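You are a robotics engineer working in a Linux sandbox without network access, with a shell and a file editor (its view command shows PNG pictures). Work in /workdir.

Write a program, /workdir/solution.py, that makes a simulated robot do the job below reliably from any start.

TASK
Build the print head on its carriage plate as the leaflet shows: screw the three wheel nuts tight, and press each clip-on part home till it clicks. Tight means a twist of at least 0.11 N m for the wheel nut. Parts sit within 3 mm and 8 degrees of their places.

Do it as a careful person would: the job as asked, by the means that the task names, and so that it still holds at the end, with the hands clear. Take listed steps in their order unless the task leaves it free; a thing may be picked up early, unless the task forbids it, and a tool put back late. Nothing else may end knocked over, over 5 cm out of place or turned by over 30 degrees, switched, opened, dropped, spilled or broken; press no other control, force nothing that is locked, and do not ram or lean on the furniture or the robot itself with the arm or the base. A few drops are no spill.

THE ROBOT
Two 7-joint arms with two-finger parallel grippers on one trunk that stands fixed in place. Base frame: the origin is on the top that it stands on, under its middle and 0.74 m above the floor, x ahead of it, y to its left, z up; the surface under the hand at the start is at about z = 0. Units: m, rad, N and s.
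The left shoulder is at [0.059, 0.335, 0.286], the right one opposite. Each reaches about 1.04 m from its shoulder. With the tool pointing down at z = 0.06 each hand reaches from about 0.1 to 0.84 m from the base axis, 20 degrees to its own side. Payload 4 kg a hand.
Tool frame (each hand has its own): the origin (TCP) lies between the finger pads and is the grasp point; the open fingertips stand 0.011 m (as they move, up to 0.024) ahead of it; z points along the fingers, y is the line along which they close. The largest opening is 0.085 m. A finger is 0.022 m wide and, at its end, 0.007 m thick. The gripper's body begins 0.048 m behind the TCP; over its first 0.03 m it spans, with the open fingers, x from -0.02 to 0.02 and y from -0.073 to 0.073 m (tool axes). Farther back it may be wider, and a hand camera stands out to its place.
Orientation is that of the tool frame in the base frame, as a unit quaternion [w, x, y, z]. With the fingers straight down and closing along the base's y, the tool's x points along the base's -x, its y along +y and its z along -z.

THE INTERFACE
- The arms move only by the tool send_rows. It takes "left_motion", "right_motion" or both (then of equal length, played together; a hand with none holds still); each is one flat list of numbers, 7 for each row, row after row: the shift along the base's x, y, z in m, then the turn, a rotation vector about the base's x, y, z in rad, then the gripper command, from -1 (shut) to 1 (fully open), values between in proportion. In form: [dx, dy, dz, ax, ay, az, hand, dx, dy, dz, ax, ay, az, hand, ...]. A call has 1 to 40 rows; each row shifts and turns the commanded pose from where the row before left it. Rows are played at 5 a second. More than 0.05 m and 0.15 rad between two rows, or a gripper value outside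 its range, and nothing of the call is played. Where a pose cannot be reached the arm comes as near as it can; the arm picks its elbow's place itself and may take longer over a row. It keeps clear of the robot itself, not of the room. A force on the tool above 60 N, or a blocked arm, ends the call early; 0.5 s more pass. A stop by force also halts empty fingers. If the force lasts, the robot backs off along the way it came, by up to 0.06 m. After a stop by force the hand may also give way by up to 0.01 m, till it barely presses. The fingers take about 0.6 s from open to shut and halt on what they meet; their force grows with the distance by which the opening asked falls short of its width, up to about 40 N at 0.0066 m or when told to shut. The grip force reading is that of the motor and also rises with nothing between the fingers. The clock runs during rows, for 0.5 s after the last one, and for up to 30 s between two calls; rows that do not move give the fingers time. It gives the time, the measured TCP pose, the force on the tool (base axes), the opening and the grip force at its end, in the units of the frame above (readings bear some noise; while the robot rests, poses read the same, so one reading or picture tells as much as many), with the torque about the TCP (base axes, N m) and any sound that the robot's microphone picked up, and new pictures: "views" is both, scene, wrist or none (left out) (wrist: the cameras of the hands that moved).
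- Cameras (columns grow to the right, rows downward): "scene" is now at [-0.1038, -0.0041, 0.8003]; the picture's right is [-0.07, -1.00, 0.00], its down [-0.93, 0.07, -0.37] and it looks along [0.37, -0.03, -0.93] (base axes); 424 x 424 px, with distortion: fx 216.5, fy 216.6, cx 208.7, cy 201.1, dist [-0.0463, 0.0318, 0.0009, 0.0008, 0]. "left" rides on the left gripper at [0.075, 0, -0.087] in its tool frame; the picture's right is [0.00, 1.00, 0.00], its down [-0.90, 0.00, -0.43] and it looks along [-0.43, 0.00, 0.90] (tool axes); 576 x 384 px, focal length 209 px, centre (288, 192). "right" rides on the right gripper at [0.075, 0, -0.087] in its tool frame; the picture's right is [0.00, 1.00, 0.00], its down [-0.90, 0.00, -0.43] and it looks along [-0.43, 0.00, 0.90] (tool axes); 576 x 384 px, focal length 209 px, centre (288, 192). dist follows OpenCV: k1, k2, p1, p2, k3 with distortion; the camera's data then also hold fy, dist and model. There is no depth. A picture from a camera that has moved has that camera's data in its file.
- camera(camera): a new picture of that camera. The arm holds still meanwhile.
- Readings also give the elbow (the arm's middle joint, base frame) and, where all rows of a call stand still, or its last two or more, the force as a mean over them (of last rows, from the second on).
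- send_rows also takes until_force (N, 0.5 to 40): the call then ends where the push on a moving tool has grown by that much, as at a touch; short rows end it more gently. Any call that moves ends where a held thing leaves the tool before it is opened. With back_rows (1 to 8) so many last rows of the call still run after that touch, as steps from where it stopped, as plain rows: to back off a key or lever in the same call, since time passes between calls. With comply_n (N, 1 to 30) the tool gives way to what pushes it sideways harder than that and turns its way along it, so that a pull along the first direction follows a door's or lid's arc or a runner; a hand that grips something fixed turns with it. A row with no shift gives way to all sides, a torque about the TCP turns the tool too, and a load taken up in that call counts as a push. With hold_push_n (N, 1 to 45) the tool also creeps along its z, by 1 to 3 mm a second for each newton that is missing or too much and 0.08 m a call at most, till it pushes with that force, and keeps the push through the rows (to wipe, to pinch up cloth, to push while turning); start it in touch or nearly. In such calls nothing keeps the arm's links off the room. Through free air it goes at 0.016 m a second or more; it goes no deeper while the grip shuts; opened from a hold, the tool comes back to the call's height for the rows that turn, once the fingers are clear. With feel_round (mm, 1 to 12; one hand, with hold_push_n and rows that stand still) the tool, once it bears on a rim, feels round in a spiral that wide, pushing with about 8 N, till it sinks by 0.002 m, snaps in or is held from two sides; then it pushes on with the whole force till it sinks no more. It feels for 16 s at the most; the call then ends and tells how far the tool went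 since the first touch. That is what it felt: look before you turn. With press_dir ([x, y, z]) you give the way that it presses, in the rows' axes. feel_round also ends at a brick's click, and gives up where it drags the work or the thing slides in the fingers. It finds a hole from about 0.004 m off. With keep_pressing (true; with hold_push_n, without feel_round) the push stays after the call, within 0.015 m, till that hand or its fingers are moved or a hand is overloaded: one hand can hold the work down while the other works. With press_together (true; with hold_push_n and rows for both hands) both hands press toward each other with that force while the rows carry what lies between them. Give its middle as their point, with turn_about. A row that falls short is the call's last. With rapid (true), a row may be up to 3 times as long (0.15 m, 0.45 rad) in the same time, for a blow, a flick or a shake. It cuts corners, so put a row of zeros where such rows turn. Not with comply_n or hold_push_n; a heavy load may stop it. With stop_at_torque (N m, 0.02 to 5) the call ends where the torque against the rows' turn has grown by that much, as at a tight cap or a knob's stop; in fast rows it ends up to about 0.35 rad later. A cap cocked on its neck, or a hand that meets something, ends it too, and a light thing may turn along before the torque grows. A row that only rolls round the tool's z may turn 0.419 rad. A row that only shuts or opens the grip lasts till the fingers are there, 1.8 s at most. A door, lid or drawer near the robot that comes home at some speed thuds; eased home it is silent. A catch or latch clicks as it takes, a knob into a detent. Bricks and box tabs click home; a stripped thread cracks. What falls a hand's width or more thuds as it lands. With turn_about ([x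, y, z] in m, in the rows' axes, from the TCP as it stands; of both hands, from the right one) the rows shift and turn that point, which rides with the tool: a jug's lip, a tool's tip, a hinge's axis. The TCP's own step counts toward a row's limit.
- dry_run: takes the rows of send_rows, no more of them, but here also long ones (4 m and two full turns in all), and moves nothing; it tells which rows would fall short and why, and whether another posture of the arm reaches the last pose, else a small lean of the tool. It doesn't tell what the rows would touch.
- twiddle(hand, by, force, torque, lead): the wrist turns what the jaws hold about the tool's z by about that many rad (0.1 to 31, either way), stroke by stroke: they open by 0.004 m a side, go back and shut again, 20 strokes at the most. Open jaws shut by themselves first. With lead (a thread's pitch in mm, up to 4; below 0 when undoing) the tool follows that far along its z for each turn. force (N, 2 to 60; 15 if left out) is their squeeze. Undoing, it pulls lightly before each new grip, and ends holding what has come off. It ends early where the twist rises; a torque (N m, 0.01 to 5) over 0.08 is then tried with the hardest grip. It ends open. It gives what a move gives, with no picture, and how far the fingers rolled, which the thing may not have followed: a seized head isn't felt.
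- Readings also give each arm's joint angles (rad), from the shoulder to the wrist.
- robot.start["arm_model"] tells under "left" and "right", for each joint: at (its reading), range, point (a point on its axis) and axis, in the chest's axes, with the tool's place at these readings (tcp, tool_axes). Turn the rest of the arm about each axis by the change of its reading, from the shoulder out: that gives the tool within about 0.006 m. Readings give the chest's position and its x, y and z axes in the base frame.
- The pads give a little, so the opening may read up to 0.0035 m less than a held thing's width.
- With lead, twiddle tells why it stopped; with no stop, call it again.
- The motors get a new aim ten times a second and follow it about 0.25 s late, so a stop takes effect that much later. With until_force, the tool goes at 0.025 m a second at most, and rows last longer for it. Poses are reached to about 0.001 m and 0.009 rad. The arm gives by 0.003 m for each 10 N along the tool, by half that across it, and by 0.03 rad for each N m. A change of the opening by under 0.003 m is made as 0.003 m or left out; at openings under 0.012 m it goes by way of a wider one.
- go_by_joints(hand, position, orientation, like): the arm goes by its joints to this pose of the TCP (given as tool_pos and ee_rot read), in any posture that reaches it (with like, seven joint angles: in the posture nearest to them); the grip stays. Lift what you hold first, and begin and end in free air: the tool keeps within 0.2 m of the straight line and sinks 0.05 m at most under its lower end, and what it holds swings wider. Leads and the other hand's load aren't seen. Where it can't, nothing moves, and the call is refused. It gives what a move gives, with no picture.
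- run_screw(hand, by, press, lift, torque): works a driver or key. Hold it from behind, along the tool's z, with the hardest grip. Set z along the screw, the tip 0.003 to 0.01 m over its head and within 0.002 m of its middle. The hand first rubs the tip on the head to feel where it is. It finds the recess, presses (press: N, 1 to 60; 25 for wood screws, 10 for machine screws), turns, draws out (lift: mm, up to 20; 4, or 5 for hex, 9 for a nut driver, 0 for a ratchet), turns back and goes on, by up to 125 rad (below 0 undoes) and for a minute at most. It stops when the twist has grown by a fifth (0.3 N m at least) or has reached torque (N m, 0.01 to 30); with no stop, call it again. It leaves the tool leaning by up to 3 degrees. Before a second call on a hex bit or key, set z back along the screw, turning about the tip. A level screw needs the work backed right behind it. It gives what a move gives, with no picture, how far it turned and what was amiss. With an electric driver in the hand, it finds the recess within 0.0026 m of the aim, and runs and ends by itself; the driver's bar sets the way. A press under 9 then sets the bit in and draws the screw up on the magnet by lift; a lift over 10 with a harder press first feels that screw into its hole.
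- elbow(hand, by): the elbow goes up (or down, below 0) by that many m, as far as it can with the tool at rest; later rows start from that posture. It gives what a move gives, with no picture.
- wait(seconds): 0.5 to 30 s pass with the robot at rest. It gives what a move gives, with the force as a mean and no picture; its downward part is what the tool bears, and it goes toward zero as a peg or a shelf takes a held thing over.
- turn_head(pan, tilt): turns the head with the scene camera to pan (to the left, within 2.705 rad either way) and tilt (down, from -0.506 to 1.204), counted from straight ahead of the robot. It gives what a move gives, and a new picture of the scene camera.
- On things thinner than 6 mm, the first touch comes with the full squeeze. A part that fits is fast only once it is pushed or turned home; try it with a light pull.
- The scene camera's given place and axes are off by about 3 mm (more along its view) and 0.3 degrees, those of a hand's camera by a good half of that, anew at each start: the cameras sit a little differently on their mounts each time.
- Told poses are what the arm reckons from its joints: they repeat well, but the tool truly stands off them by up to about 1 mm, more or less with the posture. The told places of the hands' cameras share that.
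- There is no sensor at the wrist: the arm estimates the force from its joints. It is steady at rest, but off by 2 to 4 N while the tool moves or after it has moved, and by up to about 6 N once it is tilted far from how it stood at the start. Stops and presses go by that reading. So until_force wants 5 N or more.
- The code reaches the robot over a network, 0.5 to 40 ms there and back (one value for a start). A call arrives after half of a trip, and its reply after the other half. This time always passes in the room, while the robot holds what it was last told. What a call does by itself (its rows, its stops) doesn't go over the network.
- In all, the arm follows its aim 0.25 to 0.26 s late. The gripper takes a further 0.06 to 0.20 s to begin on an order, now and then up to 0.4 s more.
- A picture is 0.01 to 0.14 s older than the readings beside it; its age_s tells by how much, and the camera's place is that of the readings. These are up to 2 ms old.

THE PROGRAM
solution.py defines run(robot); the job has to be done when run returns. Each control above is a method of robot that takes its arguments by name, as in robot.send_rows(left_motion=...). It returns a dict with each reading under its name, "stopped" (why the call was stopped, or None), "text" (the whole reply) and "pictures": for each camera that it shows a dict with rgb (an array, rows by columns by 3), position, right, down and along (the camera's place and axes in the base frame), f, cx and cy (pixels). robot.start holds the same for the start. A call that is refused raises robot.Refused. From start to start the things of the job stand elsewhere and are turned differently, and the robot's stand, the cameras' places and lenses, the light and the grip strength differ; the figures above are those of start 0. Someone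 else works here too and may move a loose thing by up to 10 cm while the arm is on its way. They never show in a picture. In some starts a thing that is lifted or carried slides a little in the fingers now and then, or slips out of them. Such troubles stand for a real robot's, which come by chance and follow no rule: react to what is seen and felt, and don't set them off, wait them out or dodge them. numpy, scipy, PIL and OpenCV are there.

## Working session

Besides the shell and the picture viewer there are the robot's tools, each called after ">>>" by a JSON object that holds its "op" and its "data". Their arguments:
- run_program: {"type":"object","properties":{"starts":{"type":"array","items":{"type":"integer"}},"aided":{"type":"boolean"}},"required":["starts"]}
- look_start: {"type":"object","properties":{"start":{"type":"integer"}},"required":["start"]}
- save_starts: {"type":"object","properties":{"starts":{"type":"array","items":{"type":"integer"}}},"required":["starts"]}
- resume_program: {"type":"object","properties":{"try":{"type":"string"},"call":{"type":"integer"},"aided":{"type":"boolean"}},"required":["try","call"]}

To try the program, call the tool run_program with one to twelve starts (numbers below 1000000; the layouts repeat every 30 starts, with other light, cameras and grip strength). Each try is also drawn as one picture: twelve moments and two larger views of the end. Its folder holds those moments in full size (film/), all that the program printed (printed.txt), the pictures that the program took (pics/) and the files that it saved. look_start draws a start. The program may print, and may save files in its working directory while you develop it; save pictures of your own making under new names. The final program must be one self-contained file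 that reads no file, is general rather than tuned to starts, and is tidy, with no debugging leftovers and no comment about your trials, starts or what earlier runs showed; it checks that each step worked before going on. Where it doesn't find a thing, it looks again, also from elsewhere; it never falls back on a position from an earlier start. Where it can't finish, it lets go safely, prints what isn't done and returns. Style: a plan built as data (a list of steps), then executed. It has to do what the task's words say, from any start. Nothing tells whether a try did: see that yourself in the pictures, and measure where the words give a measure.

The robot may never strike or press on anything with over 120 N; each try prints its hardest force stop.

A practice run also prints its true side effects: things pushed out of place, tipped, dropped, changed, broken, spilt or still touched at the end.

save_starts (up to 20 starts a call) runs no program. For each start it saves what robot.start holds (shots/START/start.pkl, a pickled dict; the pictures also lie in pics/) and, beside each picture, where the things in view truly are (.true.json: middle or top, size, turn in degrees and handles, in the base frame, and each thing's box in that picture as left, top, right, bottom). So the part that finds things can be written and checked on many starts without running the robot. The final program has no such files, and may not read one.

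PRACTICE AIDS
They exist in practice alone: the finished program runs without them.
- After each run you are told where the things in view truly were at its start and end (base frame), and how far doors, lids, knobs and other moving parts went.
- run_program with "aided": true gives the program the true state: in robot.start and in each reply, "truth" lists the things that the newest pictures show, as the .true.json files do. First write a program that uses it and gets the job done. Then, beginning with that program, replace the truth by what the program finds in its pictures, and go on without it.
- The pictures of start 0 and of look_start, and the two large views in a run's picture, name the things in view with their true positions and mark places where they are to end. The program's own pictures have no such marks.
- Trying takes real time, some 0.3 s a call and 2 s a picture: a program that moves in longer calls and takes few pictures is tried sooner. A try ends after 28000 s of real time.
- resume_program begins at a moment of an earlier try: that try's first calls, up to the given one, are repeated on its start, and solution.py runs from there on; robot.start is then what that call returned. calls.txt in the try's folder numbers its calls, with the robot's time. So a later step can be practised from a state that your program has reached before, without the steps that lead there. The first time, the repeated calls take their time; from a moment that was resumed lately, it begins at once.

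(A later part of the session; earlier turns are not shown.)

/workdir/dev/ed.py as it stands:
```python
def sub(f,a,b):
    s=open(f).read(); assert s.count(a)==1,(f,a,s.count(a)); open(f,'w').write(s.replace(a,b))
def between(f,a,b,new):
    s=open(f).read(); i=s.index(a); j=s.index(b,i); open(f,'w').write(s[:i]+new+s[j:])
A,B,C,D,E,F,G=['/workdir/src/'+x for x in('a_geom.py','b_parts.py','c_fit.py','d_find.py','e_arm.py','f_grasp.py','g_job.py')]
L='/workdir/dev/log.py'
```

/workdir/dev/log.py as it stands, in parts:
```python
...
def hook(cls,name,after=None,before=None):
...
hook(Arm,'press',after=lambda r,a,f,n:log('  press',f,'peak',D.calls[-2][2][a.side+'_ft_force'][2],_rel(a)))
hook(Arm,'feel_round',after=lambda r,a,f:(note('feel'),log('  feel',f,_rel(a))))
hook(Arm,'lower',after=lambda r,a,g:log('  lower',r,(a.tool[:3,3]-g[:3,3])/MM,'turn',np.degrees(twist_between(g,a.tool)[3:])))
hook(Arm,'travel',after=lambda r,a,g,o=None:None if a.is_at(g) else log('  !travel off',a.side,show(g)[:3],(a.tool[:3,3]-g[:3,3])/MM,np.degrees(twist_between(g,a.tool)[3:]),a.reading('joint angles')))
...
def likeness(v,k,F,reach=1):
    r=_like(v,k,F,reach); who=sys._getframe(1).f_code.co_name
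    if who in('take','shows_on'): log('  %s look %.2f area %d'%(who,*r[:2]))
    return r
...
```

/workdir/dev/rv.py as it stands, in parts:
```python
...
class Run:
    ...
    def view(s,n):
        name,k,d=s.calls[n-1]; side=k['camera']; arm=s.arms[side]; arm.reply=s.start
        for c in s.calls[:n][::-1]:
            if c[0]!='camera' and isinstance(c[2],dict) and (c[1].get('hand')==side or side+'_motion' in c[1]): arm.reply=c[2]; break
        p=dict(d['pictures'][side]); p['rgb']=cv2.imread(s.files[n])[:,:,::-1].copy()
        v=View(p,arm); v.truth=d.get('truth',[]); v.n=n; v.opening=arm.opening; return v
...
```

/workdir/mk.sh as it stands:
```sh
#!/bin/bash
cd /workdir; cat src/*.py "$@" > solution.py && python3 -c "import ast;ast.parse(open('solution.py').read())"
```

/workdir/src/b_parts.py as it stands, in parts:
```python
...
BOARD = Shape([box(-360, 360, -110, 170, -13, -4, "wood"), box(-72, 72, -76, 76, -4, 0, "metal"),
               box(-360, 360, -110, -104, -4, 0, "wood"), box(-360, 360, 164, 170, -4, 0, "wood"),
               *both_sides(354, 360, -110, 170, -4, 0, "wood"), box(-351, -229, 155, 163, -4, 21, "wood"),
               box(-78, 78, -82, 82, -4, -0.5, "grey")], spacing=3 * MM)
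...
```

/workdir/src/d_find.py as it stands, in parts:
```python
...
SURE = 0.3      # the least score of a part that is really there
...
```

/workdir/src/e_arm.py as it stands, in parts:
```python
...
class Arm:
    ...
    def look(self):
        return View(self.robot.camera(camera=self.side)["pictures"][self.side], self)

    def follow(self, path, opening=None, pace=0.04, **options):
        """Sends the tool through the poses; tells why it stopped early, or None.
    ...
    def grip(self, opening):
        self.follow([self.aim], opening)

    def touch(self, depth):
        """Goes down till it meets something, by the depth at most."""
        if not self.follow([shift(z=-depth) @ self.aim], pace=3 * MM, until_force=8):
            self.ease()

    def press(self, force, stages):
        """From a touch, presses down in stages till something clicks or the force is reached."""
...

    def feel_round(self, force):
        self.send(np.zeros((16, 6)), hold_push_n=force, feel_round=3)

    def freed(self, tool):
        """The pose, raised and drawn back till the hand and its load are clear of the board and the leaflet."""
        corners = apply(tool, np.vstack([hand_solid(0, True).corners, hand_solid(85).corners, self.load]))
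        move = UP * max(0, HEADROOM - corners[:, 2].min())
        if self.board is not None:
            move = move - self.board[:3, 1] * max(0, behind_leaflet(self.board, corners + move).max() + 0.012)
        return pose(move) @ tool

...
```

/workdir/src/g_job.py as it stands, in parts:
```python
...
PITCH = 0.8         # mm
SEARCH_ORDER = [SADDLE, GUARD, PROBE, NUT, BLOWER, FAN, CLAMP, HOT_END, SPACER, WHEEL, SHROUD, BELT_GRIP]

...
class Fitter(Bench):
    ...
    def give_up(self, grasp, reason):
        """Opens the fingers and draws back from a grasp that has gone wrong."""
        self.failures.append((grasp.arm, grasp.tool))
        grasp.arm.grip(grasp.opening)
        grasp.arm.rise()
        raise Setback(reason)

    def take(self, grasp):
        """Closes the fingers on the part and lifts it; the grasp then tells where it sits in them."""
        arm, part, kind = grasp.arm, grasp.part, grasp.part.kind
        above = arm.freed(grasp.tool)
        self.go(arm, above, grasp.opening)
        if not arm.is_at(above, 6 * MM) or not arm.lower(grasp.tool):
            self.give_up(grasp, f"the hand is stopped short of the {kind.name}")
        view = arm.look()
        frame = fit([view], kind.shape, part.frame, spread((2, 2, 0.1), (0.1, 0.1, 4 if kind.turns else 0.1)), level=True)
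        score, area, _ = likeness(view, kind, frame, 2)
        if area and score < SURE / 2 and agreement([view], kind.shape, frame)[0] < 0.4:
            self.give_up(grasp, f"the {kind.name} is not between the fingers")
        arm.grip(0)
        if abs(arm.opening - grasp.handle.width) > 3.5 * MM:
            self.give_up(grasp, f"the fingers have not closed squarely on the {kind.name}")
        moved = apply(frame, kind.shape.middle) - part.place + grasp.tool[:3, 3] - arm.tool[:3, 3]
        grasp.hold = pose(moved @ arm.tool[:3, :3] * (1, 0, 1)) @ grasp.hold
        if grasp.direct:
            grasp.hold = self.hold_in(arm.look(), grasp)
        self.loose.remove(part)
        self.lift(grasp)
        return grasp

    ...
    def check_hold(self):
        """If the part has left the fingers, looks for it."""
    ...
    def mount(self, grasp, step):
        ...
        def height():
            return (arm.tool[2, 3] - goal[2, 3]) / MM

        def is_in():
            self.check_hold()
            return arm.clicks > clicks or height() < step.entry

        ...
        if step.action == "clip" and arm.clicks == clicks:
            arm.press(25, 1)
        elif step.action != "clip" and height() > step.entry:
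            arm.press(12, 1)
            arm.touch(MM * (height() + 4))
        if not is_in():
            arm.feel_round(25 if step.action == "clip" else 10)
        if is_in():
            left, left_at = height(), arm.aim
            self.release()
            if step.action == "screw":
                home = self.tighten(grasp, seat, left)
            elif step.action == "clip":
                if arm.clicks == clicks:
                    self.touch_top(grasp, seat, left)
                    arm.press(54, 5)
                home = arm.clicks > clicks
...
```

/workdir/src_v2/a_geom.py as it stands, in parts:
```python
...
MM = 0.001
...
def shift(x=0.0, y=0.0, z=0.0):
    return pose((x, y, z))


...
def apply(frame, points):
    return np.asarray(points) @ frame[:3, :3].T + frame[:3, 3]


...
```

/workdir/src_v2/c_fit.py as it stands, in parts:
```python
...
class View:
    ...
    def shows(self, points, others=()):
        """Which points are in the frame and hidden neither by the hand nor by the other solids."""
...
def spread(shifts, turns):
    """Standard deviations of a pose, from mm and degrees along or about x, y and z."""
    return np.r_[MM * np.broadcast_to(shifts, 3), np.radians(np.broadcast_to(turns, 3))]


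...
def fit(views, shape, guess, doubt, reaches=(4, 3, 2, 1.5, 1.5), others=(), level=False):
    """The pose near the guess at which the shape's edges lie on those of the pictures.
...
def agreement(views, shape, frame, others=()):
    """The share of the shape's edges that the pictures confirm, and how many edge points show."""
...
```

View /workdir/v.png

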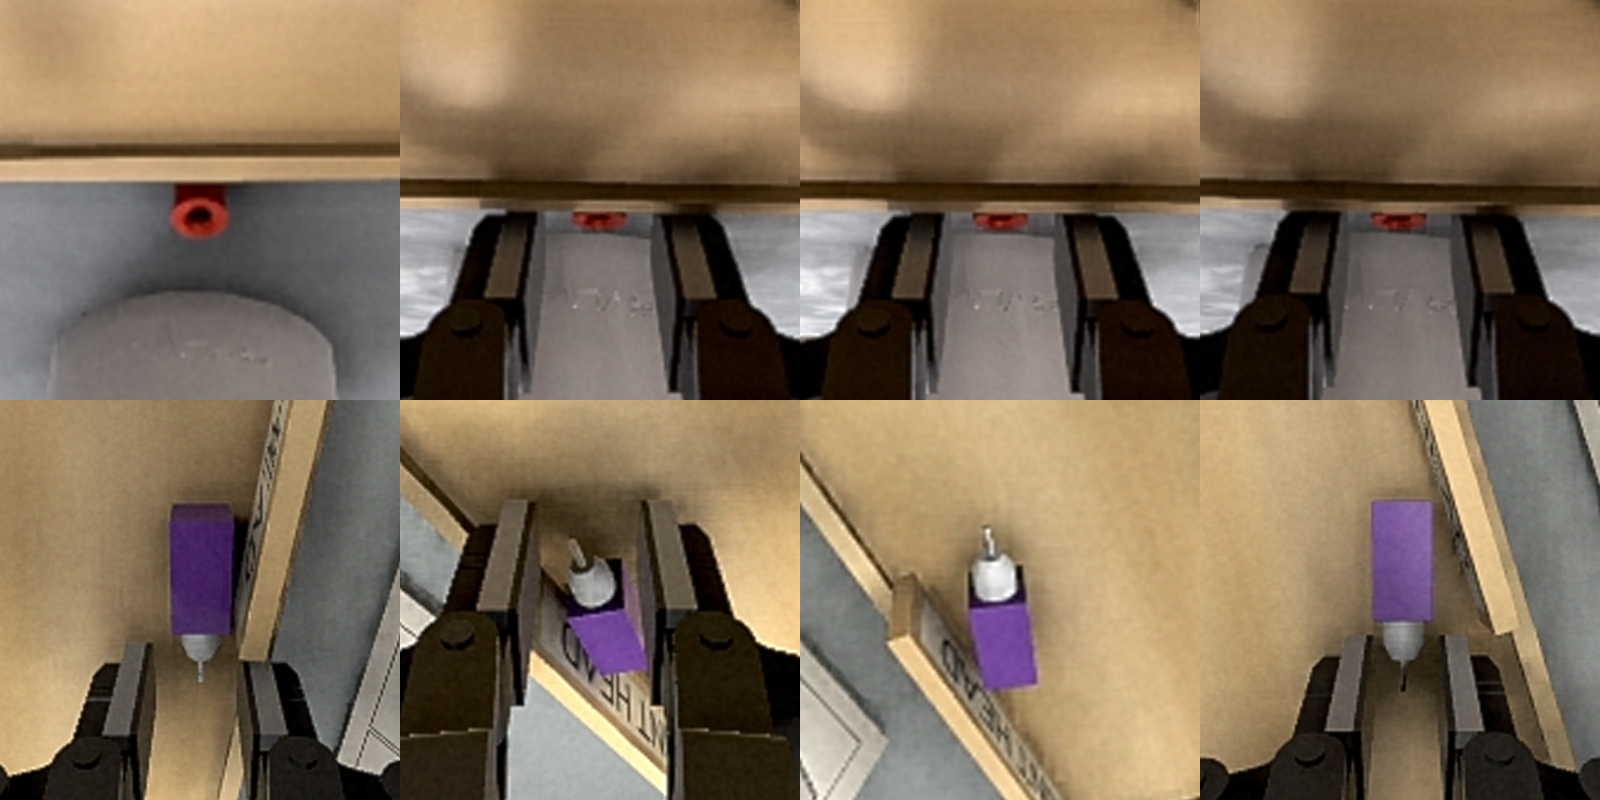

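```bash
cd /workdir; python3 - <<'EOF'
exec(open('/workdir/dev/ed.py').read())
between(G,'''        view = arm.look()
        frame = fit([view], kind.shape, part.frame''','        arm.grip(0)','''        view, rim = arm.look(), [(BOARD, shift(z=-MM) @ arm.board)]
        frame = fit([view], kind.shape, part.frame, spread((2, 2, 0.1), (0.1, 0.1, 4 if kind.turns else 0.1)),
                    others=rim, level=True)
        plain = view.shows(apply(frame, kind.shape.cloud), rim).mean() > 0.6 and not self.failures
        if plain and likeness(view, kind, frame, 2)[0] < SURE / 2 and agreement([view], kind.shape, frame, rim)[0] < 0.4:
            self.give_up(grasp, f"the {kind.name} is not between the fingers")
''')
between(G,'''        def is_in():''','''            left, left_at''','''        def goes_in(aside):
            arm.follow([shift(z=MM * step.hover) @ goal @ shift(*MM * np.array(aside))])
            arm.touch(MM * (step.hover + 4))
            if step.action == "clip" and arm.clicks == clicks:
                arm.press(25, 1)
            self.check_hold()
            return arm.clicks > clicks or height() < step.entry

        if any(goes_in(aside) for aside in TRIALS):
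''')
sub(G,'''SEARCH_ORDER =''','''TRIALS = [(0, 0), (1.3, 0), (-1.3, 0), (0, 1.2), (0, -1.2), (2.5, 0), (-2.5, 0)]    # mm beside the seat, in the tool's axes
SEARCH_ORDER =''')
between(E,'    def feel_round','    def freed','')
between(L,"hook(Arm,'feel_round'","hook(Arm,'lower'","")
EOF
sed -n '/def mount/,/def touch_top/p' src/g_job.py; ./mk.sh dev/log.py; grep -h "touch rel" runs/014_start*/log.txt | wc -l; for s in 10 14 27; do grep -h "=====\|touch rel\|press" runs/014_start$s/log.txt | awk '/=====/{printf "\n%s %s:", $5,$6; next} {sub(/.*c[0-9]+\] +/,""); sub(/F \[.*clicks/,""); sub(/ w .*/,""); printf " %s;", $0}' | tail -10 | cut -c1-230; echo; done
```

```text
    def mount(self, grasp, step):
        """Fits the held part and tells whether it did; if not, it holds it again."""
        arm, seat = grasp.arm, self.line_up(grasp, step)
        if seat is None:
            return False
        clicks, goal = arm.clicks, seat @ inverse(grasp.hold)

        def height():
            return (arm.tool[2, 3] - goal[2, 3]) / MM

        def goes_in(aside):
            arm.follow([shift(z=MM * step.hover) @ goal @ shift(*MM * np.array(aside))])
            arm.touch(MM * (step.hover + 4))
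            if step.action == "clip" and arm.clicks == clicks:
                arm.press(25, 1)
            self.check_hold()
            return arm.clicks > clicks or height() < step.entry

        if any(goes_in(aside) for aside in TRIALS):
            left, left_at = height(), arm.aim
            self.release()
            if step.action == "screw":
                home = self.tighten(grasp, seat, left)
            elif step.action == "clip":
                if arm.clicks == clicks:
                    self.touch_top(grasp, seat, left)
                    arm.press(54, 5)
                home = arm.clicks > clicks
            else:
                home = (left < 1.2 or self.touch_top(grasp, seat, left) < 1.5) and self.shows_on(seat, step.kind, arm)
            arm.rise()
            if home:
                return True
            arm.travel(arm.freed(left_at), grasp.opening)
            arm.lower(left_at)
            arm.grip(0)
        self.failures.append((arm, grasp.tool))
        self.lift(grasp)
        return False

    def touch_top(self, grasp, seat, height):
91
9 saddle: touch rel [ 0.7  -0.07  1.12]  0; press 25 peak 24.3 rel [ 0.9  -0.37  1.02]  0; touch rel [ 1.   -0.67  8.72]  0; press 54 peak 32.8 rel [ 1.3  -1.87  7.32]  1;
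10 hot: touch rel [ 0.08 -0.21  0.17]  1;
11 clamp: touch rel [-0.14  0.08  0.71]  1; press 25 peak 22.6 rel [0.26 0.18 0.61]  1; touch rel [ 0.06 -0.42  8.51]  1; press 54 peak 20.0 rel [ 0.26 -0.42  7.21]  2;
12 shroud: touch rel [-0.16  0.64  0.57]  0; press 25 peak 15.5 rel [-0.26  0.44  0.57]  0; touch rel [ 0.74  0.14 15.47]  0; press 54 peak 23.4 rel [ 1.34  1.04 10.27]  1;
13 fan: touch rel [0.48 0.09 1.4 ]  1; press 25 peak 15.3 rel [ 0.28 -0.11  1.4 ]  1; touch rel [1.18 0.59 6.2 ]  1; press 54 peak 33.2 rel [1.08 0.49 5.2 ]  2;
14 guard: touch rel [0.52 0.08 4.41]  2; press 25 peak 9.8 rel [0.82 0.48 0.81]  2; touch rel [-0.28  0.58  8.81]  2; press 54 peak 30.4 rel [0.22 0.58 7.51]  3;
15 blower: touch rel [-0.1  -0.32  1.26]  3; press 25 peak 18.2 rel [ 0.   -0.12  1.16]  3; touch rel [ 0.5  19.48 10.46]  3; press 54 peak 39.1 rel [ 1.8  19.48  9.06]  4;
16 probe: touch rel [0.42 0.41 1.05]  2; press 25 peak 26.8 rel [ 0.12  0.01 -0.45]  3;
17 belt: touch rel [ 0.11 -0.27  0.94]  3; press 25 peak 23.6 rel [ 0.31 -0.37  0.94]  3; touch rel [-0.29  0.13 10.64]  3; press 54 peak 47.2 rel [0.01 0.03 9.44]  4;
18 belt: touch rel [ 0.1  -0.54  1.37]  4; press 25 peak 19.9 rel [ 0.1  -0.34  0.17]  5;

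9 saddle: touch rel [0.36 1.05 0.99]  0; press 25 peak 20.5 rel [0.36 0.75 0.89]  0; touch rel [ 0.36 -0.75  9.09]  0; press 54 peak 41.9 rel [ 0.16 -0.35  7.89]  1;
10 hot: touch rel [-0.73 -0.03 -0.48]  0;
11 clamp: touch rel [ 0.33 -0.15  3.3 ]  1; press 25 peak 12.6 rel [ 0.13 -0.15  0.4 ]  1; touch rel [-0.67  0.15  8.8 ]  1; press 54 peak 42.8 rel [-0.37  0.05  7.6 ]  2;
12 shroud: touch rel [0.1  0.42 0.87]  2; press 25 peak 21.8 rel [0.3  0.52 0.87]  2; touch rel [ 1.4  -0.78 15.37]  2; press 54 peak 29.7 rel [ 1.5   0.22 10.67]  3;
13 fan: touch rel [0.57 0.65 0.74]  3; press 25 peak 22.7 rel [0.67 0.75 0.64]  3; touch rel [ 8.87 -0.25  5.84]  3; press 54 peak 44.9 rel [ 7.97 -1.15  4.44]  4;
14 guard: touch rel [ 0.12 -0.09  0.81]  4; press 25 peak 20.4 rel [ 0.12  0.41 -0.19]  5;
15 blower: touch rel [ 0.13 -0.11  0.81]  5; press 25 peak 22.6 rel [ 0.33 -0.11  0.91]  5; touch rel [-0.37 19.69 10.51]  5; press 54 peak 52.6 rel [ 0.03 19.49  9.31]  6;
16 probe: touch rel [ 0.27 -0.43  0.9 ]  0; press 25 peak 18.7 rel [ 0.77 -0.43 -0.4 ]  1;
17 belt: touch rel [0.36 0.15 1.16]  6; press 25 peak 18.0 rel [ 0.46  0.15 -0.04]  7;
18 belt: touch rel [0.05 0.54 1.2 ]  7; press 25 peak 21.6 rel [ 0.45 -0.06  1.2 ]  7; touch rel [ 0.75  0.74 11.9 ]  7; press 54 peak 19.8 rel [ 1.15  0.64 10.5 ]  8;

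9 saddle: touch rel [ 0.69 -0.54  1.28]  0; press 25 peak 19.0 rel [ 0.49 -0.44  1.18]  0; touch rel [1.09 0.56 9.88]  0; press 54 peak 23.8 rel [1.49 1.36 8.58]  1;
10 hot: touch rel [-0.11 -0.06 15.5 ]  1; press 12 peak 9.1 rel [-0.01 -0.06 15.5 ]  1; touch rel [-0.11 -0.06 15.4 ]  1; touch rel [-0.45  0.4  -0.36]  1;
11 clamp: touch rel [ 0.35 -0.2   0.6 ]  0; press 25 peak 22.0 rel [-0.05  0.1   0.7 ]  0; touch rel [-3.55  0.8   8.7 ]  0; press 54 peak 44.0 rel [-3.35 -0.2   7.5 ]  1;
12 shroud: touch rel [-0.27 -0.35  0.85]  1; press 25 peak 17.5 rel [-0.07 -0.15  0.95]  1; touch rel [-0.37  0.25 15.15]  1; press 54 peak 43.9 rel [0.23 1.35 9.95]  2;
13 fan: touch rel [0.37 0.94 1.09]  2; press 25 peak 18.7 rel [0.47 1.04 0.99]  2; touch rel [ 0.47 -0.16  6.19]  2; press 54 peak 38.5 rel [0.67 0.34 4.99]  3;
14 guard: touch rel [0.63 0.34 0.87]  3; press 25 peak 19.6 rel [0.03 0.34 0.87]  3; touch rel [-0.47  0.14  8.17]  3; press 54 peak 36.0 rel [0.03 0.74 6.87]  4;
15 blower: touch rel [0.73 0.49 0.95]  4; press 25 peak 22.1 rel [0.63 0.59 0.95]  4; touch rel [ 0.23 18.79 10.15]  4; press 54 peak 43.2 rel [ 0.03 19.09  8.85]  5;
16 probe: touch rel [0.49 0.11 1.24]  1; press 25 peak 19.3 rel [ 0.69 -0.19 -0.06]  2;
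17 belt: touch rel [-0.11 -0.22  1.62]  5; press 25 peak 14.9 rel [ 0.29 -0.02  0.92]  5; touch rel [-0.41  0.38 11.32]  5; press 54 peak 13.8 rel [-0.41  0.98 10.42]  6;
18 belt: touch rel [-0.29 -0.22  1.25]  6; press 25 peak 18.8 rel [ 0.21 -0.22  1.35]  6; touch rel [-0.09  1.88  9.45]  6; press 54 peak 35.9 rel [0.01 2.48 8.05]  7;
```

```bash
cd /workdir && ls && wc -l src/*.py solution.py && cat mk.sh
```

```text
dev
geo.py
mk.sh
pics
row0a.png
row0b.png
row1a.png
row1b.png
row2a.png
row2b.png
runs
shots
solution.py
src
src_v1
src_v2
start0
tab.py
v.png
v2.png
v3.png
v4.png
   185 src/a_geom.py
   160 src/b_parts.py
   164 src/c_fit.py
   321 src/d_find.py
   213 src/e_arm.py
   220 src/f_grasp.py
   392 src/g_job.py
  1733 solution.py
  3388 total
#!/bin/bash
cd /workdir; cat src/*.py "$@" > solution.py && python3 -c "import ast;ast.parse(open('solution.py').read())"
```

```bash
cd /workdir && cat src/a_geom.py src/b_parts.py
```

```text
"""Builds the print head on its carriage plate, in the order of the leaflet.

Lengths of shapes are given in mm, everything else in m and rad. A part's own frame is the one it has
on the finished plate: x to the right, y towards the wheels, z up, the origin under its middle.
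"""
from collections import namedtuple
from contextlib import suppress
from dataclasses import dataclass
from functools import cached_property, lru_cache, partial
from itertools import product

import cv2
import numpy as np
from scipy.optimize import linprog
from scipy.spatial import ConvexHull
from scipy.spatial.transform import Rotation

MM = 0.001
UP = np.array([0.0, 0.0, 1.0])


# ---------------------------------------------------------------- poses (4 x 4 matrices)

def turn(vector):
    return Rotation.from_rotvec(vector).as_matrix()


def turn_of(matrix):
    return Rotation.from_matrix(matrix[:3, :3]).as_rotvec()


def pose(place=(0, 0, 0), rotation=np.eye(3)):
    result = np.eye(4)
    result[:3, :3], result[:3, 3] = rotation, place
    return result


def spin(x=0.0, y=0.0, z=0.0):
    return pose(rotation=turn([x, y, z]))


def shift(x=0.0, y=0.0, z=0.0):
    return pose((x, y, z))


def inverse(frame):
    return pose(-frame[:3, :3].T @ frame[:3, 3], frame[:3, :3].T)


def apply(frame, points):
    return np.asarray(points) @ frame[:3, :3].T + frame[:3, 3]


def twisted(frame, twist):
    """The frame after a small shift and turn, both in its own axes."""
    return frame @ pose(twist[:3], turn(twist[3:]))


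def twist_between(first, second):
    step = inverse(first) @ second
    return np.r_[step[:3, 3], turn_of(step)]


def norm(vector):
    return np.linalg.norm(vector, axis=-1)


def unit(vector):
    return vector / (norm(vector)[..., None] + 1e-12)


def wrap(angle):
    return (angle + np.pi) % (2 * np.pi) - np.pi


# ---------------------------------------------------------------- shapes made of convex pieces

Piece = namedtuple("Piece", "corners paint")
Mark = namedtuple("Mark", "line normal paint", defaults=[None])     # a line on a face; with a paint, a patch


def box(x0, x1, y0, y1, z0, z1, paint):
    return Piece(MM * np.array([(x, y, z) for x in (x0, x1) for y in (y0, y1) for z in (z0, z1)]), paint)


def prism(outline, z0, z1, paint):
    return Piece(MM * np.array([(x, y, z) for x, y in outline for z in (z0, z1)]), paint)


def circle(radius, z, at=(0, 0)):
    angles = np.linspace(0, 2 * np.pi, 25)
    return np.c_[at[0] + 1.005 * radius * np.cos(angles), at[1] + 1.005 * radius * np.sin(angles), np.full(25, z)]


def lathe(profile, paint, at=(0, 0)):
    """A round piece about z, from (radius, z) pairs."""
    return Piece(MM * np.vstack([circle(radius, z, at)[:-1] for radius, z in profile]), paint)


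def lathe_y(profile, height, paint):
    """A round piece about a line along y, from (radius, y) pairs."""
    return Piece(lathe(profile, paint).corners[:, [0, 2, 1]] + MM * height * UP, paint)


def ring(radius, z, paint=None):
    """A round mark on a part's top or, at z = 0, on its underside."""
    return Mark(MM * circle(radius, z), UP if z else -UP, paint)


def oblong(x, y, z, paint=None):
    return Mark(MM * np.array([(-x, -y, z), (x, -y, z), (x, y, z), (-x, y, z), (-x, -y, z)]), UP if z else -UP, paint)


class Solid:
    """Convex pieces that can hide things and be bumped into."""

    def __init__(self, pieces):
        self.pieces = pieces
        self.hulls = [ConvexHull(piece.corners) for piece in pieces]
        faces = [hull.equations[np.unique(hull.equations.round(5) + 0.0, axis=0, return_index=True)[1]]
                 for hull in self.hulls]
        self.planes = np.vstack(faces)
        self.firsts = np.cumsum([0] + [len(face) for face in faces[:-1]])
        self.corners = np.vstack([piece.corners for piece in pieces])
        self.middle = (self.corners.min(0) + self.corners.max(0)) / 2
        self.radius = norm(self.corners - self.middle).max()

    def gaps(self, points):
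        """Distance of each point from each piece, below zero inside it."""
        return np.maximum.reduceat(points @ self.planes[:, :3].T + self.planes[:, 3], self.firsts, axis=1)

    def hides(self, points, eye, grown=-0.12 * MM):
        """Which points have a piece between them and the eye."""
        height = points @ self.planes[:, :3].T + self.planes[:, 3] - grown
        slope = (eye - points) @ self.planes[:, :3].T
        crossing = -height / np.where(np.abs(slope) < 1e-12, 1e-12, slope)
        enter = np.maximum.reduceat(np.where(slope <= -1e-12, crossing, 0), self.firsts, axis=1)
        leave = np.minimum.reduceat(np.where(slope > -1e-12, crossing, 1), self.firsts, axis=1)
        return (np.maximum(enter, 0) < np.minimum(leave, 1)).any(1)


class Shape(Solid):
    """A solid with sample points on its edges and faces, to lay over pictures."""

    def __init__(self, pieces, marks=(), spacing=1.3 * MM):
        super().__init__(pieces)
        self.marks = marks
        self.paints = np.array([piece.paint for piece in pieces])
        edges = [edge for index in range(len(pieces)) for edge in self._edges_of(index)]
        edges += [(a, b, mark.normal, mark.normal, -1) for mark in marks for a, b in zip(mark.line, mark.line[1:])]
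        rows = []
        for a, b, left, right, index in edges:
            count = max(1, round(norm(b - a) / spacing))
            rows += [np.r_[a + (b - a) * (k + 0.5) / count, unit(b - a), left, right, index, norm(b - a) / count]
                     for k in range(count)]
        rows = np.array(rows)
        owner = rows[:, 12].astype(int)
        alike = (self.paints[None] == self.paints[owner][:, None]) & (np.arange(len(pieces)) != owner[:, None])
        buried = (self.gaps(rows[:, :3]) < np.where(alike, 0.05 * MM, -0.1 * MM)).any(1) & (owner >= 0)
        rows, self.owner = rows[~buried], owner[~buried]
        self.points, self.along, self.left, self.right = (rows[:, k:k + 3] for k in (0, 3, 6, 9))
        self.length = rows[:, 13]
        self.rounded = ((self.left * self.right).sum(1) > 0.94) & (self.owner >= 0)
        self.cloud = np.vstack([self.points[::2], self._skin(2.5 * spacing)])

    def _edges_of(self, index):
        hull = self.hulls[index]
        for face, (corners, neighbours) in enumerate(zip(hull.simplices, hull.neighbors)):
            for opposite, other in enumerate(neighbours):
                left, right = hull.equations[face, :3], hull.equations[other, :3]
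                if other > face and left @ right < 0.9995:
                    a, b = hull.points[np.delete(corners, opposite)]
                    yield a, b, left, right, index

    def _skin(self, spacing):
        """Points spread evenly over the outer faces."""
        triangles = np.vstack([hull.points[hull.simplices] for hull in self.hulls])
        normals = np.vstack([hull.equations[:, :3] for hull in self.hulls])
        sides = triangles[:, 1:] - triangles[:, :1]
        total = np.cumsum(norm(np.cross(sides[:, 0], sides[:, 1])) / 2)
        chosen = np.searchsorted(total, np.arange(spacing ** 2 / 2, total[-1], spacing ** 2))
        weights = np.arange(len(chosen))[:, None] * np.array([0.75488, 0.56984]) % 1
        weights = np.where(weights.sum(1, keepdims=True) > 1, 1 - weights, weights)
        points = triangles[chosen, 0] + np.einsum("nk,nkd->nd", weights, sides[chosen])
        return points[self.gaps(points + 0.1 * MM * normals[chosen]).min(1) > 0]


# ---------------------------------------------------------------- the parts, the board and the hand

# Where a part can be taken: the point between the pads, the axis they close along, the width there,
# and how far past the point the fingertips should reach.
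Handle = namedtuple("Handle", "point axis width depth")


def handle(point, axis, width, depth=3):
    return Handle(MM * np.array(point, float), np.eye(3)["xyz".index(axis)], MM * width, MM * depth)


@dataclass(eq=False)
class Kind:
    name: str
    paint: str                  # the one to look for
    shape: Shape
    handles: list
    turns: int = 1              # how many turns about z leave it the same; 0 if it is round
    two_sided: bool = False     # whether it is the same upside down
    puzzling: bool = False      # whether only the pocket in its underside tells its sides apart

    @cached_property
    def painted(self):
        return np.vstack([piece.corners for piece in self.shape.pieces if piece.paint == self.paint])


def both_sides(x0, x1, *rest):
    return [box(x0, x1, *rest), box(-x1, -x0, *rest)]


SPACER = Kind("spacer", "red", Shape(
    [lathe([(6, 0), (6, 10)], "red")], [ring(3.5, 10, "hollow"), ring(3.5, 0, "hollow")], 1.0 * MM),
    [handle((0, 0, 5), "x", 12)], turns=0, two_sided=True)
WHEEL = Kind("wheel", "black", Shape(
    [lathe([(9.5, 0), (12, 2.5), (12, 7.5), (9.5, 10)], "black")],
    [ring(radius, z, paint) for z in (0, 10) for radius, paint in ((8.3, "metal"), (2.9, "any"))]),
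    [handle((0, 0, 5), "x", 24)], turns=0, two_sided=True)
NUT = Kind("nut", "blue", Shape(
    [lathe([(10.3, 6), (10.3, 14)], "blue"), lathe([(6, 0), (6, 6)], "blue")], [ring(2.6, 14, "hollow"), ring(3.5, 0, "hollow")]),
    [handle((0, 0, 10), "x", 20.6, 4)], turns=0)
SADDLE = Kind("saddle", "green", Shape(
    [box(-13.5, 13.5, -30, 27, 0, 7, "green"), box(-18, 18, -30, -25.2, 0, 7, "green"),
     box(-18, 18, 12.2, 27, 0, 7, "green"), *both_sides(10, 13.5, -11.5, 10, 6, 12, "green"),
     *both_sides(6.7, 13.7, 17.1, 22.1, 6, 31.6, "green")]),
    [handle((0, -1, 6), "x", 27), handle((0, -1.5, 3.5), "y", 57), handle((0, -18, 3.5), "z", 7)])
HOT_END = Kind("hot end", "red", Shape(
    [lathe_y([(11, -11), (11, 13.1)], 11, "metal"), lathe_y([(7.9, 13.1), (7.9, 18.5)], 11, "metal"),
     lathe_y([(6, 18.5), (6, 24.6)], 11, "metal"), lathe_y([(7.9, 24.6), (7.9, 28.7)], 11, "metal"),
     box(-7.8, 7.8, -25.3, -14.8, 1, 17.7, "red"), lathe_y([(3.5, -25.3), (3.5, -28.5), (0.7, -31.2)], 11, "any")]),
    [handle((0, 1, 11), "x", 22), handle((0, -1.25, 11), "y", 59.9), handle((0, 1, 11), "z", 22)])
CLAMP = Kind("clamp", "orange", Shape(
    [box(-16.8, 16.8, -5.5, 5.5, 0, 11, "orange")], [oblong(14.3, 3.1, 0, "hollow")]),
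    [handle((0, 0, 5.5), "x", 33.6, 2.5), handle((0, 0, 5.5), "y", 11, 1), handle((0, 0, 5.5), "z", 11)],
    turns=2, puzzling=True)
SHROUD = Kind("shroud", "white", Shape(
    [*both_sides(14.2, 18.2, -18.2, 18.2, 0, 31, "white"), box(-18.2, 18.2, -18.2, 18.2, 31, 37.5, "white")],
    [oblong(16, 16, 37.5), ring(13, 35.5, "any")]),
    [handle((0, 0, 28), "x", 36.4, 5), handle((0, 0, 33), "y", 36.4)], turns=2)
FAN = Kind("fan", "black", Shape(
    [box(-15, 15, -15, 15, 0, 10, "black")], [ring(6.5, 10, "orange")]),
    [handle((0, 0, 7), "x", 30, 2.5), handle((0, 0, 5), "z", 10)], turns=4)
GUARD = Kind("guard", "yellow", Shape(
    [box(-17.8, 17.8, -17.8, 17.8, 0, 8.7, "yellow")]),
    [handle((0, 0, 5), "x", 35.6, 2.5), handle((0, 0, 4.35), "z", 8.7)], turns=4)
BLOWER = Kind("blower", "teal", Shape(
    [box(-15, 15, -15, 15, 0, 13, "black"),
     prism([(-13.5, -15), (8, -15), (-18.2, -32), (-23.8, -29.2)], 0, 9.6, "teal")], [ring(5.7, 13, "metal")]),
    [handle((12, 0, 6.5), "y", 30), handle((0, 0, 6.5), "x", 30), handle((0, 0, 6.5), "z", 13)])
PROBE = Kind("probe", "purple", Shape(
    [box(-7, 7, -14, 14, 0, 15, "purple"), lathe_y([(5, -14), (5, -20), (3.1, -24)], 8, "white"),
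     lathe_y([(0.8, -24), (0.8, -32)], 8, "any")], [oblong(4.3, 9.3, 0, "hollow")]),
    [handle((0, 0, 7.5), "x", 14, -1), handle((0, 0, 7.5), "z", 15), handle((0, -19, 8), "x", 10, 2)], puzzling=True)
BELT_GRIP = Kind("belt grip", "grey", Shape(
    [box(-9, 9, -7.5, 7.5, 0, 9, "grey"), box(-9, 9, -7.5, -1, 9, 15, "grey"), box(-9, 9, 1, 7.5, 9, 15, "grey")],
    [oblong(9, 1, 15, "any"), oblong(5.3, 4.3, 0, "hollow")]),
    [handle((0, 0, 6), "y", 15, 2), handle((0, 0, 6), "x", 18, 2), handle((0, 0, 7.5), "z", 15)], turns=2)

# The board's frame has its origin in the middle of the plate's top, which lies this high over the table.
PLATE_TOP = 0.013
PLATE_HALF = (71.5, 75.5)
STUDS = [(-35, 58), (35, 58), (0, 18)]
STUD_HEIGHT = 32.5
BOSSES = [(-56, 16, 4.75, 3.75), (56, 16, 4.75, 3.75), (-50, -40, 3.75, 8.75), (50, -40, 6.75, 8.75),
          (0, -34, 4.75, 13.75)]


def plate_shape():
    """Studs, bosses and those stretches of the plate's rim that its jig leaves free."""
    x, y = PLATE_HALF
    stretches = [[(a * x, b * 15, 0), (a * x, b * 55, 0)] for a in (1, -1) for b in (1, -1)]
    stretches += [[(b * 15, a * y, 0), (b * 52, a * y, 0)] for a in (1, -1) for b in (1, -1)]
    pieces = [box(u - w, u + w, v - d, v + d, 0, 3, "black") for u, v, w, d in BOSSES]
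    pieces += [lathe([(2.5, 0), (2.5, STUD_HEIGHT)], "metal", at) for at in STUDS]
    return Shape(pieces, [Mark(MM * np.array(line), UP) for line in stretches], 1.8 * MM)


PLATE = plate_shape()
BOARD = Shape([box(-360, 360, -110, 170, -13, -4, "wood"), box(-72, 72, -76, 76, -4, 0, "metal"),
               box(-360, 360, -110, -104, -4, 0, "wood"), box(-360, 360, 164, 170, -4, 0, "wood"),
               *both_sides(354, 360, -110, 170, -4, 0, "wood"), box(-351, -229, 155, 163, -4, 21, "wood"),
               box(-78, 78, -82, 82, -4, -0.5, "grey")], spacing=3 * MM)
LEAFLET_FOOT, LEAFLET_LEAN = 0.2, 0.53       # it stands behind the board and leans back


def fingertip(opening):
    """How far the fingertips stand ahead of the TCP; they swing on links."""
    return np.sqrt(0.05715 ** 2 - (opening / 2 - 0.0049) ** 2) - 0.032


WRIST = [lathe([(60, -370), (60, -250), (48, -85)], "hand"), box(30, 92, -17, 17, -122, -78, "hand")]


def hand_pieces(opening):
    tip, half = fingertip(opening) / MM, opening / 2 / MM
    pieces = [box(-22, 22, -45, 45, -85, -48, "hand")]
    pad = [(7.5, 0), (11, 3.5), (11, 38), (-11, 38), (-11, 3.5), (-7.5, 0)]
    back = [(6.5, 6), (11, 6), (12.7, 10), (12.7, 40), (6.5, 40)]
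    heel = [(6.5, 38), (16, 38), (35, 47), (42, 65), (6.5, 48)]
    knuckle = [(half - 1, tip - 40), (half + 12, tip - 39), (half + 40, tip - 65), (66, -70), (6, -62)]
    for side in (1, -1):
        corners = [[(x, half + y, tip - z) for x, z in pad for y in (0, 6.7)],
                   *([(x, half + y, tip - z) for x in (-8, 8) for y, z in link] for link in (back, heel)),
                   [(x, y, z) for x in (-19.5, 19.5) for y, z in knuckle]]
        pieces += [Piece(MM * np.multiply(points, (1, side, 1)), "hand") for points in corners]
    return pieces


@lru_cache(maxsize=None)
def hand_solid(millimetres, with_wrist=False):
    return Solid(hand_pieces(millimetres * MM) + WRIST * with_wrist)


COLUMN = Solid([lathe([(50, 0), (50, 330)], "robot"), lathe([(62, 0), (62, 12)], "robot")])     # under an arm or the head


# ---------------------------------------------------------------- the plan: the leaflet's steps

# The seat is in mm on the plate. A part is lined up `hover` mm over it, and has found its way in once it is
# under `entry` mm.
Step = namedtuple("Step", "action kind seat hover entry", defaults=[9, 2.2])

PLAN = [*(Step("lay", SPACER, (*stud, 0), hover=36, entry=29) for stud in STUDS),
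        *(Step("lay", WHEEL, (*stud, 10), hover=26, entry=19) for stud in STUDS),
        *(Step("screw", NUT, (*stud, 20.5), hover=16, entry=8) for stud in STUDS),
        Step("clip", SADDLE, (0, -36.7, 0)),
        Step("lay", HOT_END, (0, -37.9, 7), hover=26),
        Step("clip", CLAMP, (0, -17.1, 27.4)),
        Step("clip", SHROUD, (0, -43, 0), hover=26),
        Step("clip", FAN, (0, -43, 34)),
        Step("clip", GUARD, (0, -43, 38.3)),
        Step("clip", BLOWER, (50, -40, 0)),
        Step("clip", PROBE, (-50, -40, 0)),
        Step("clip", BELT_GRIP, (-56, 16, 0)),
        Step("clip", BELT_GRIP, (56, 16, 0))]


def seat_of(step, board):
    return board @ pose(MM * np.array(step.seat))
```

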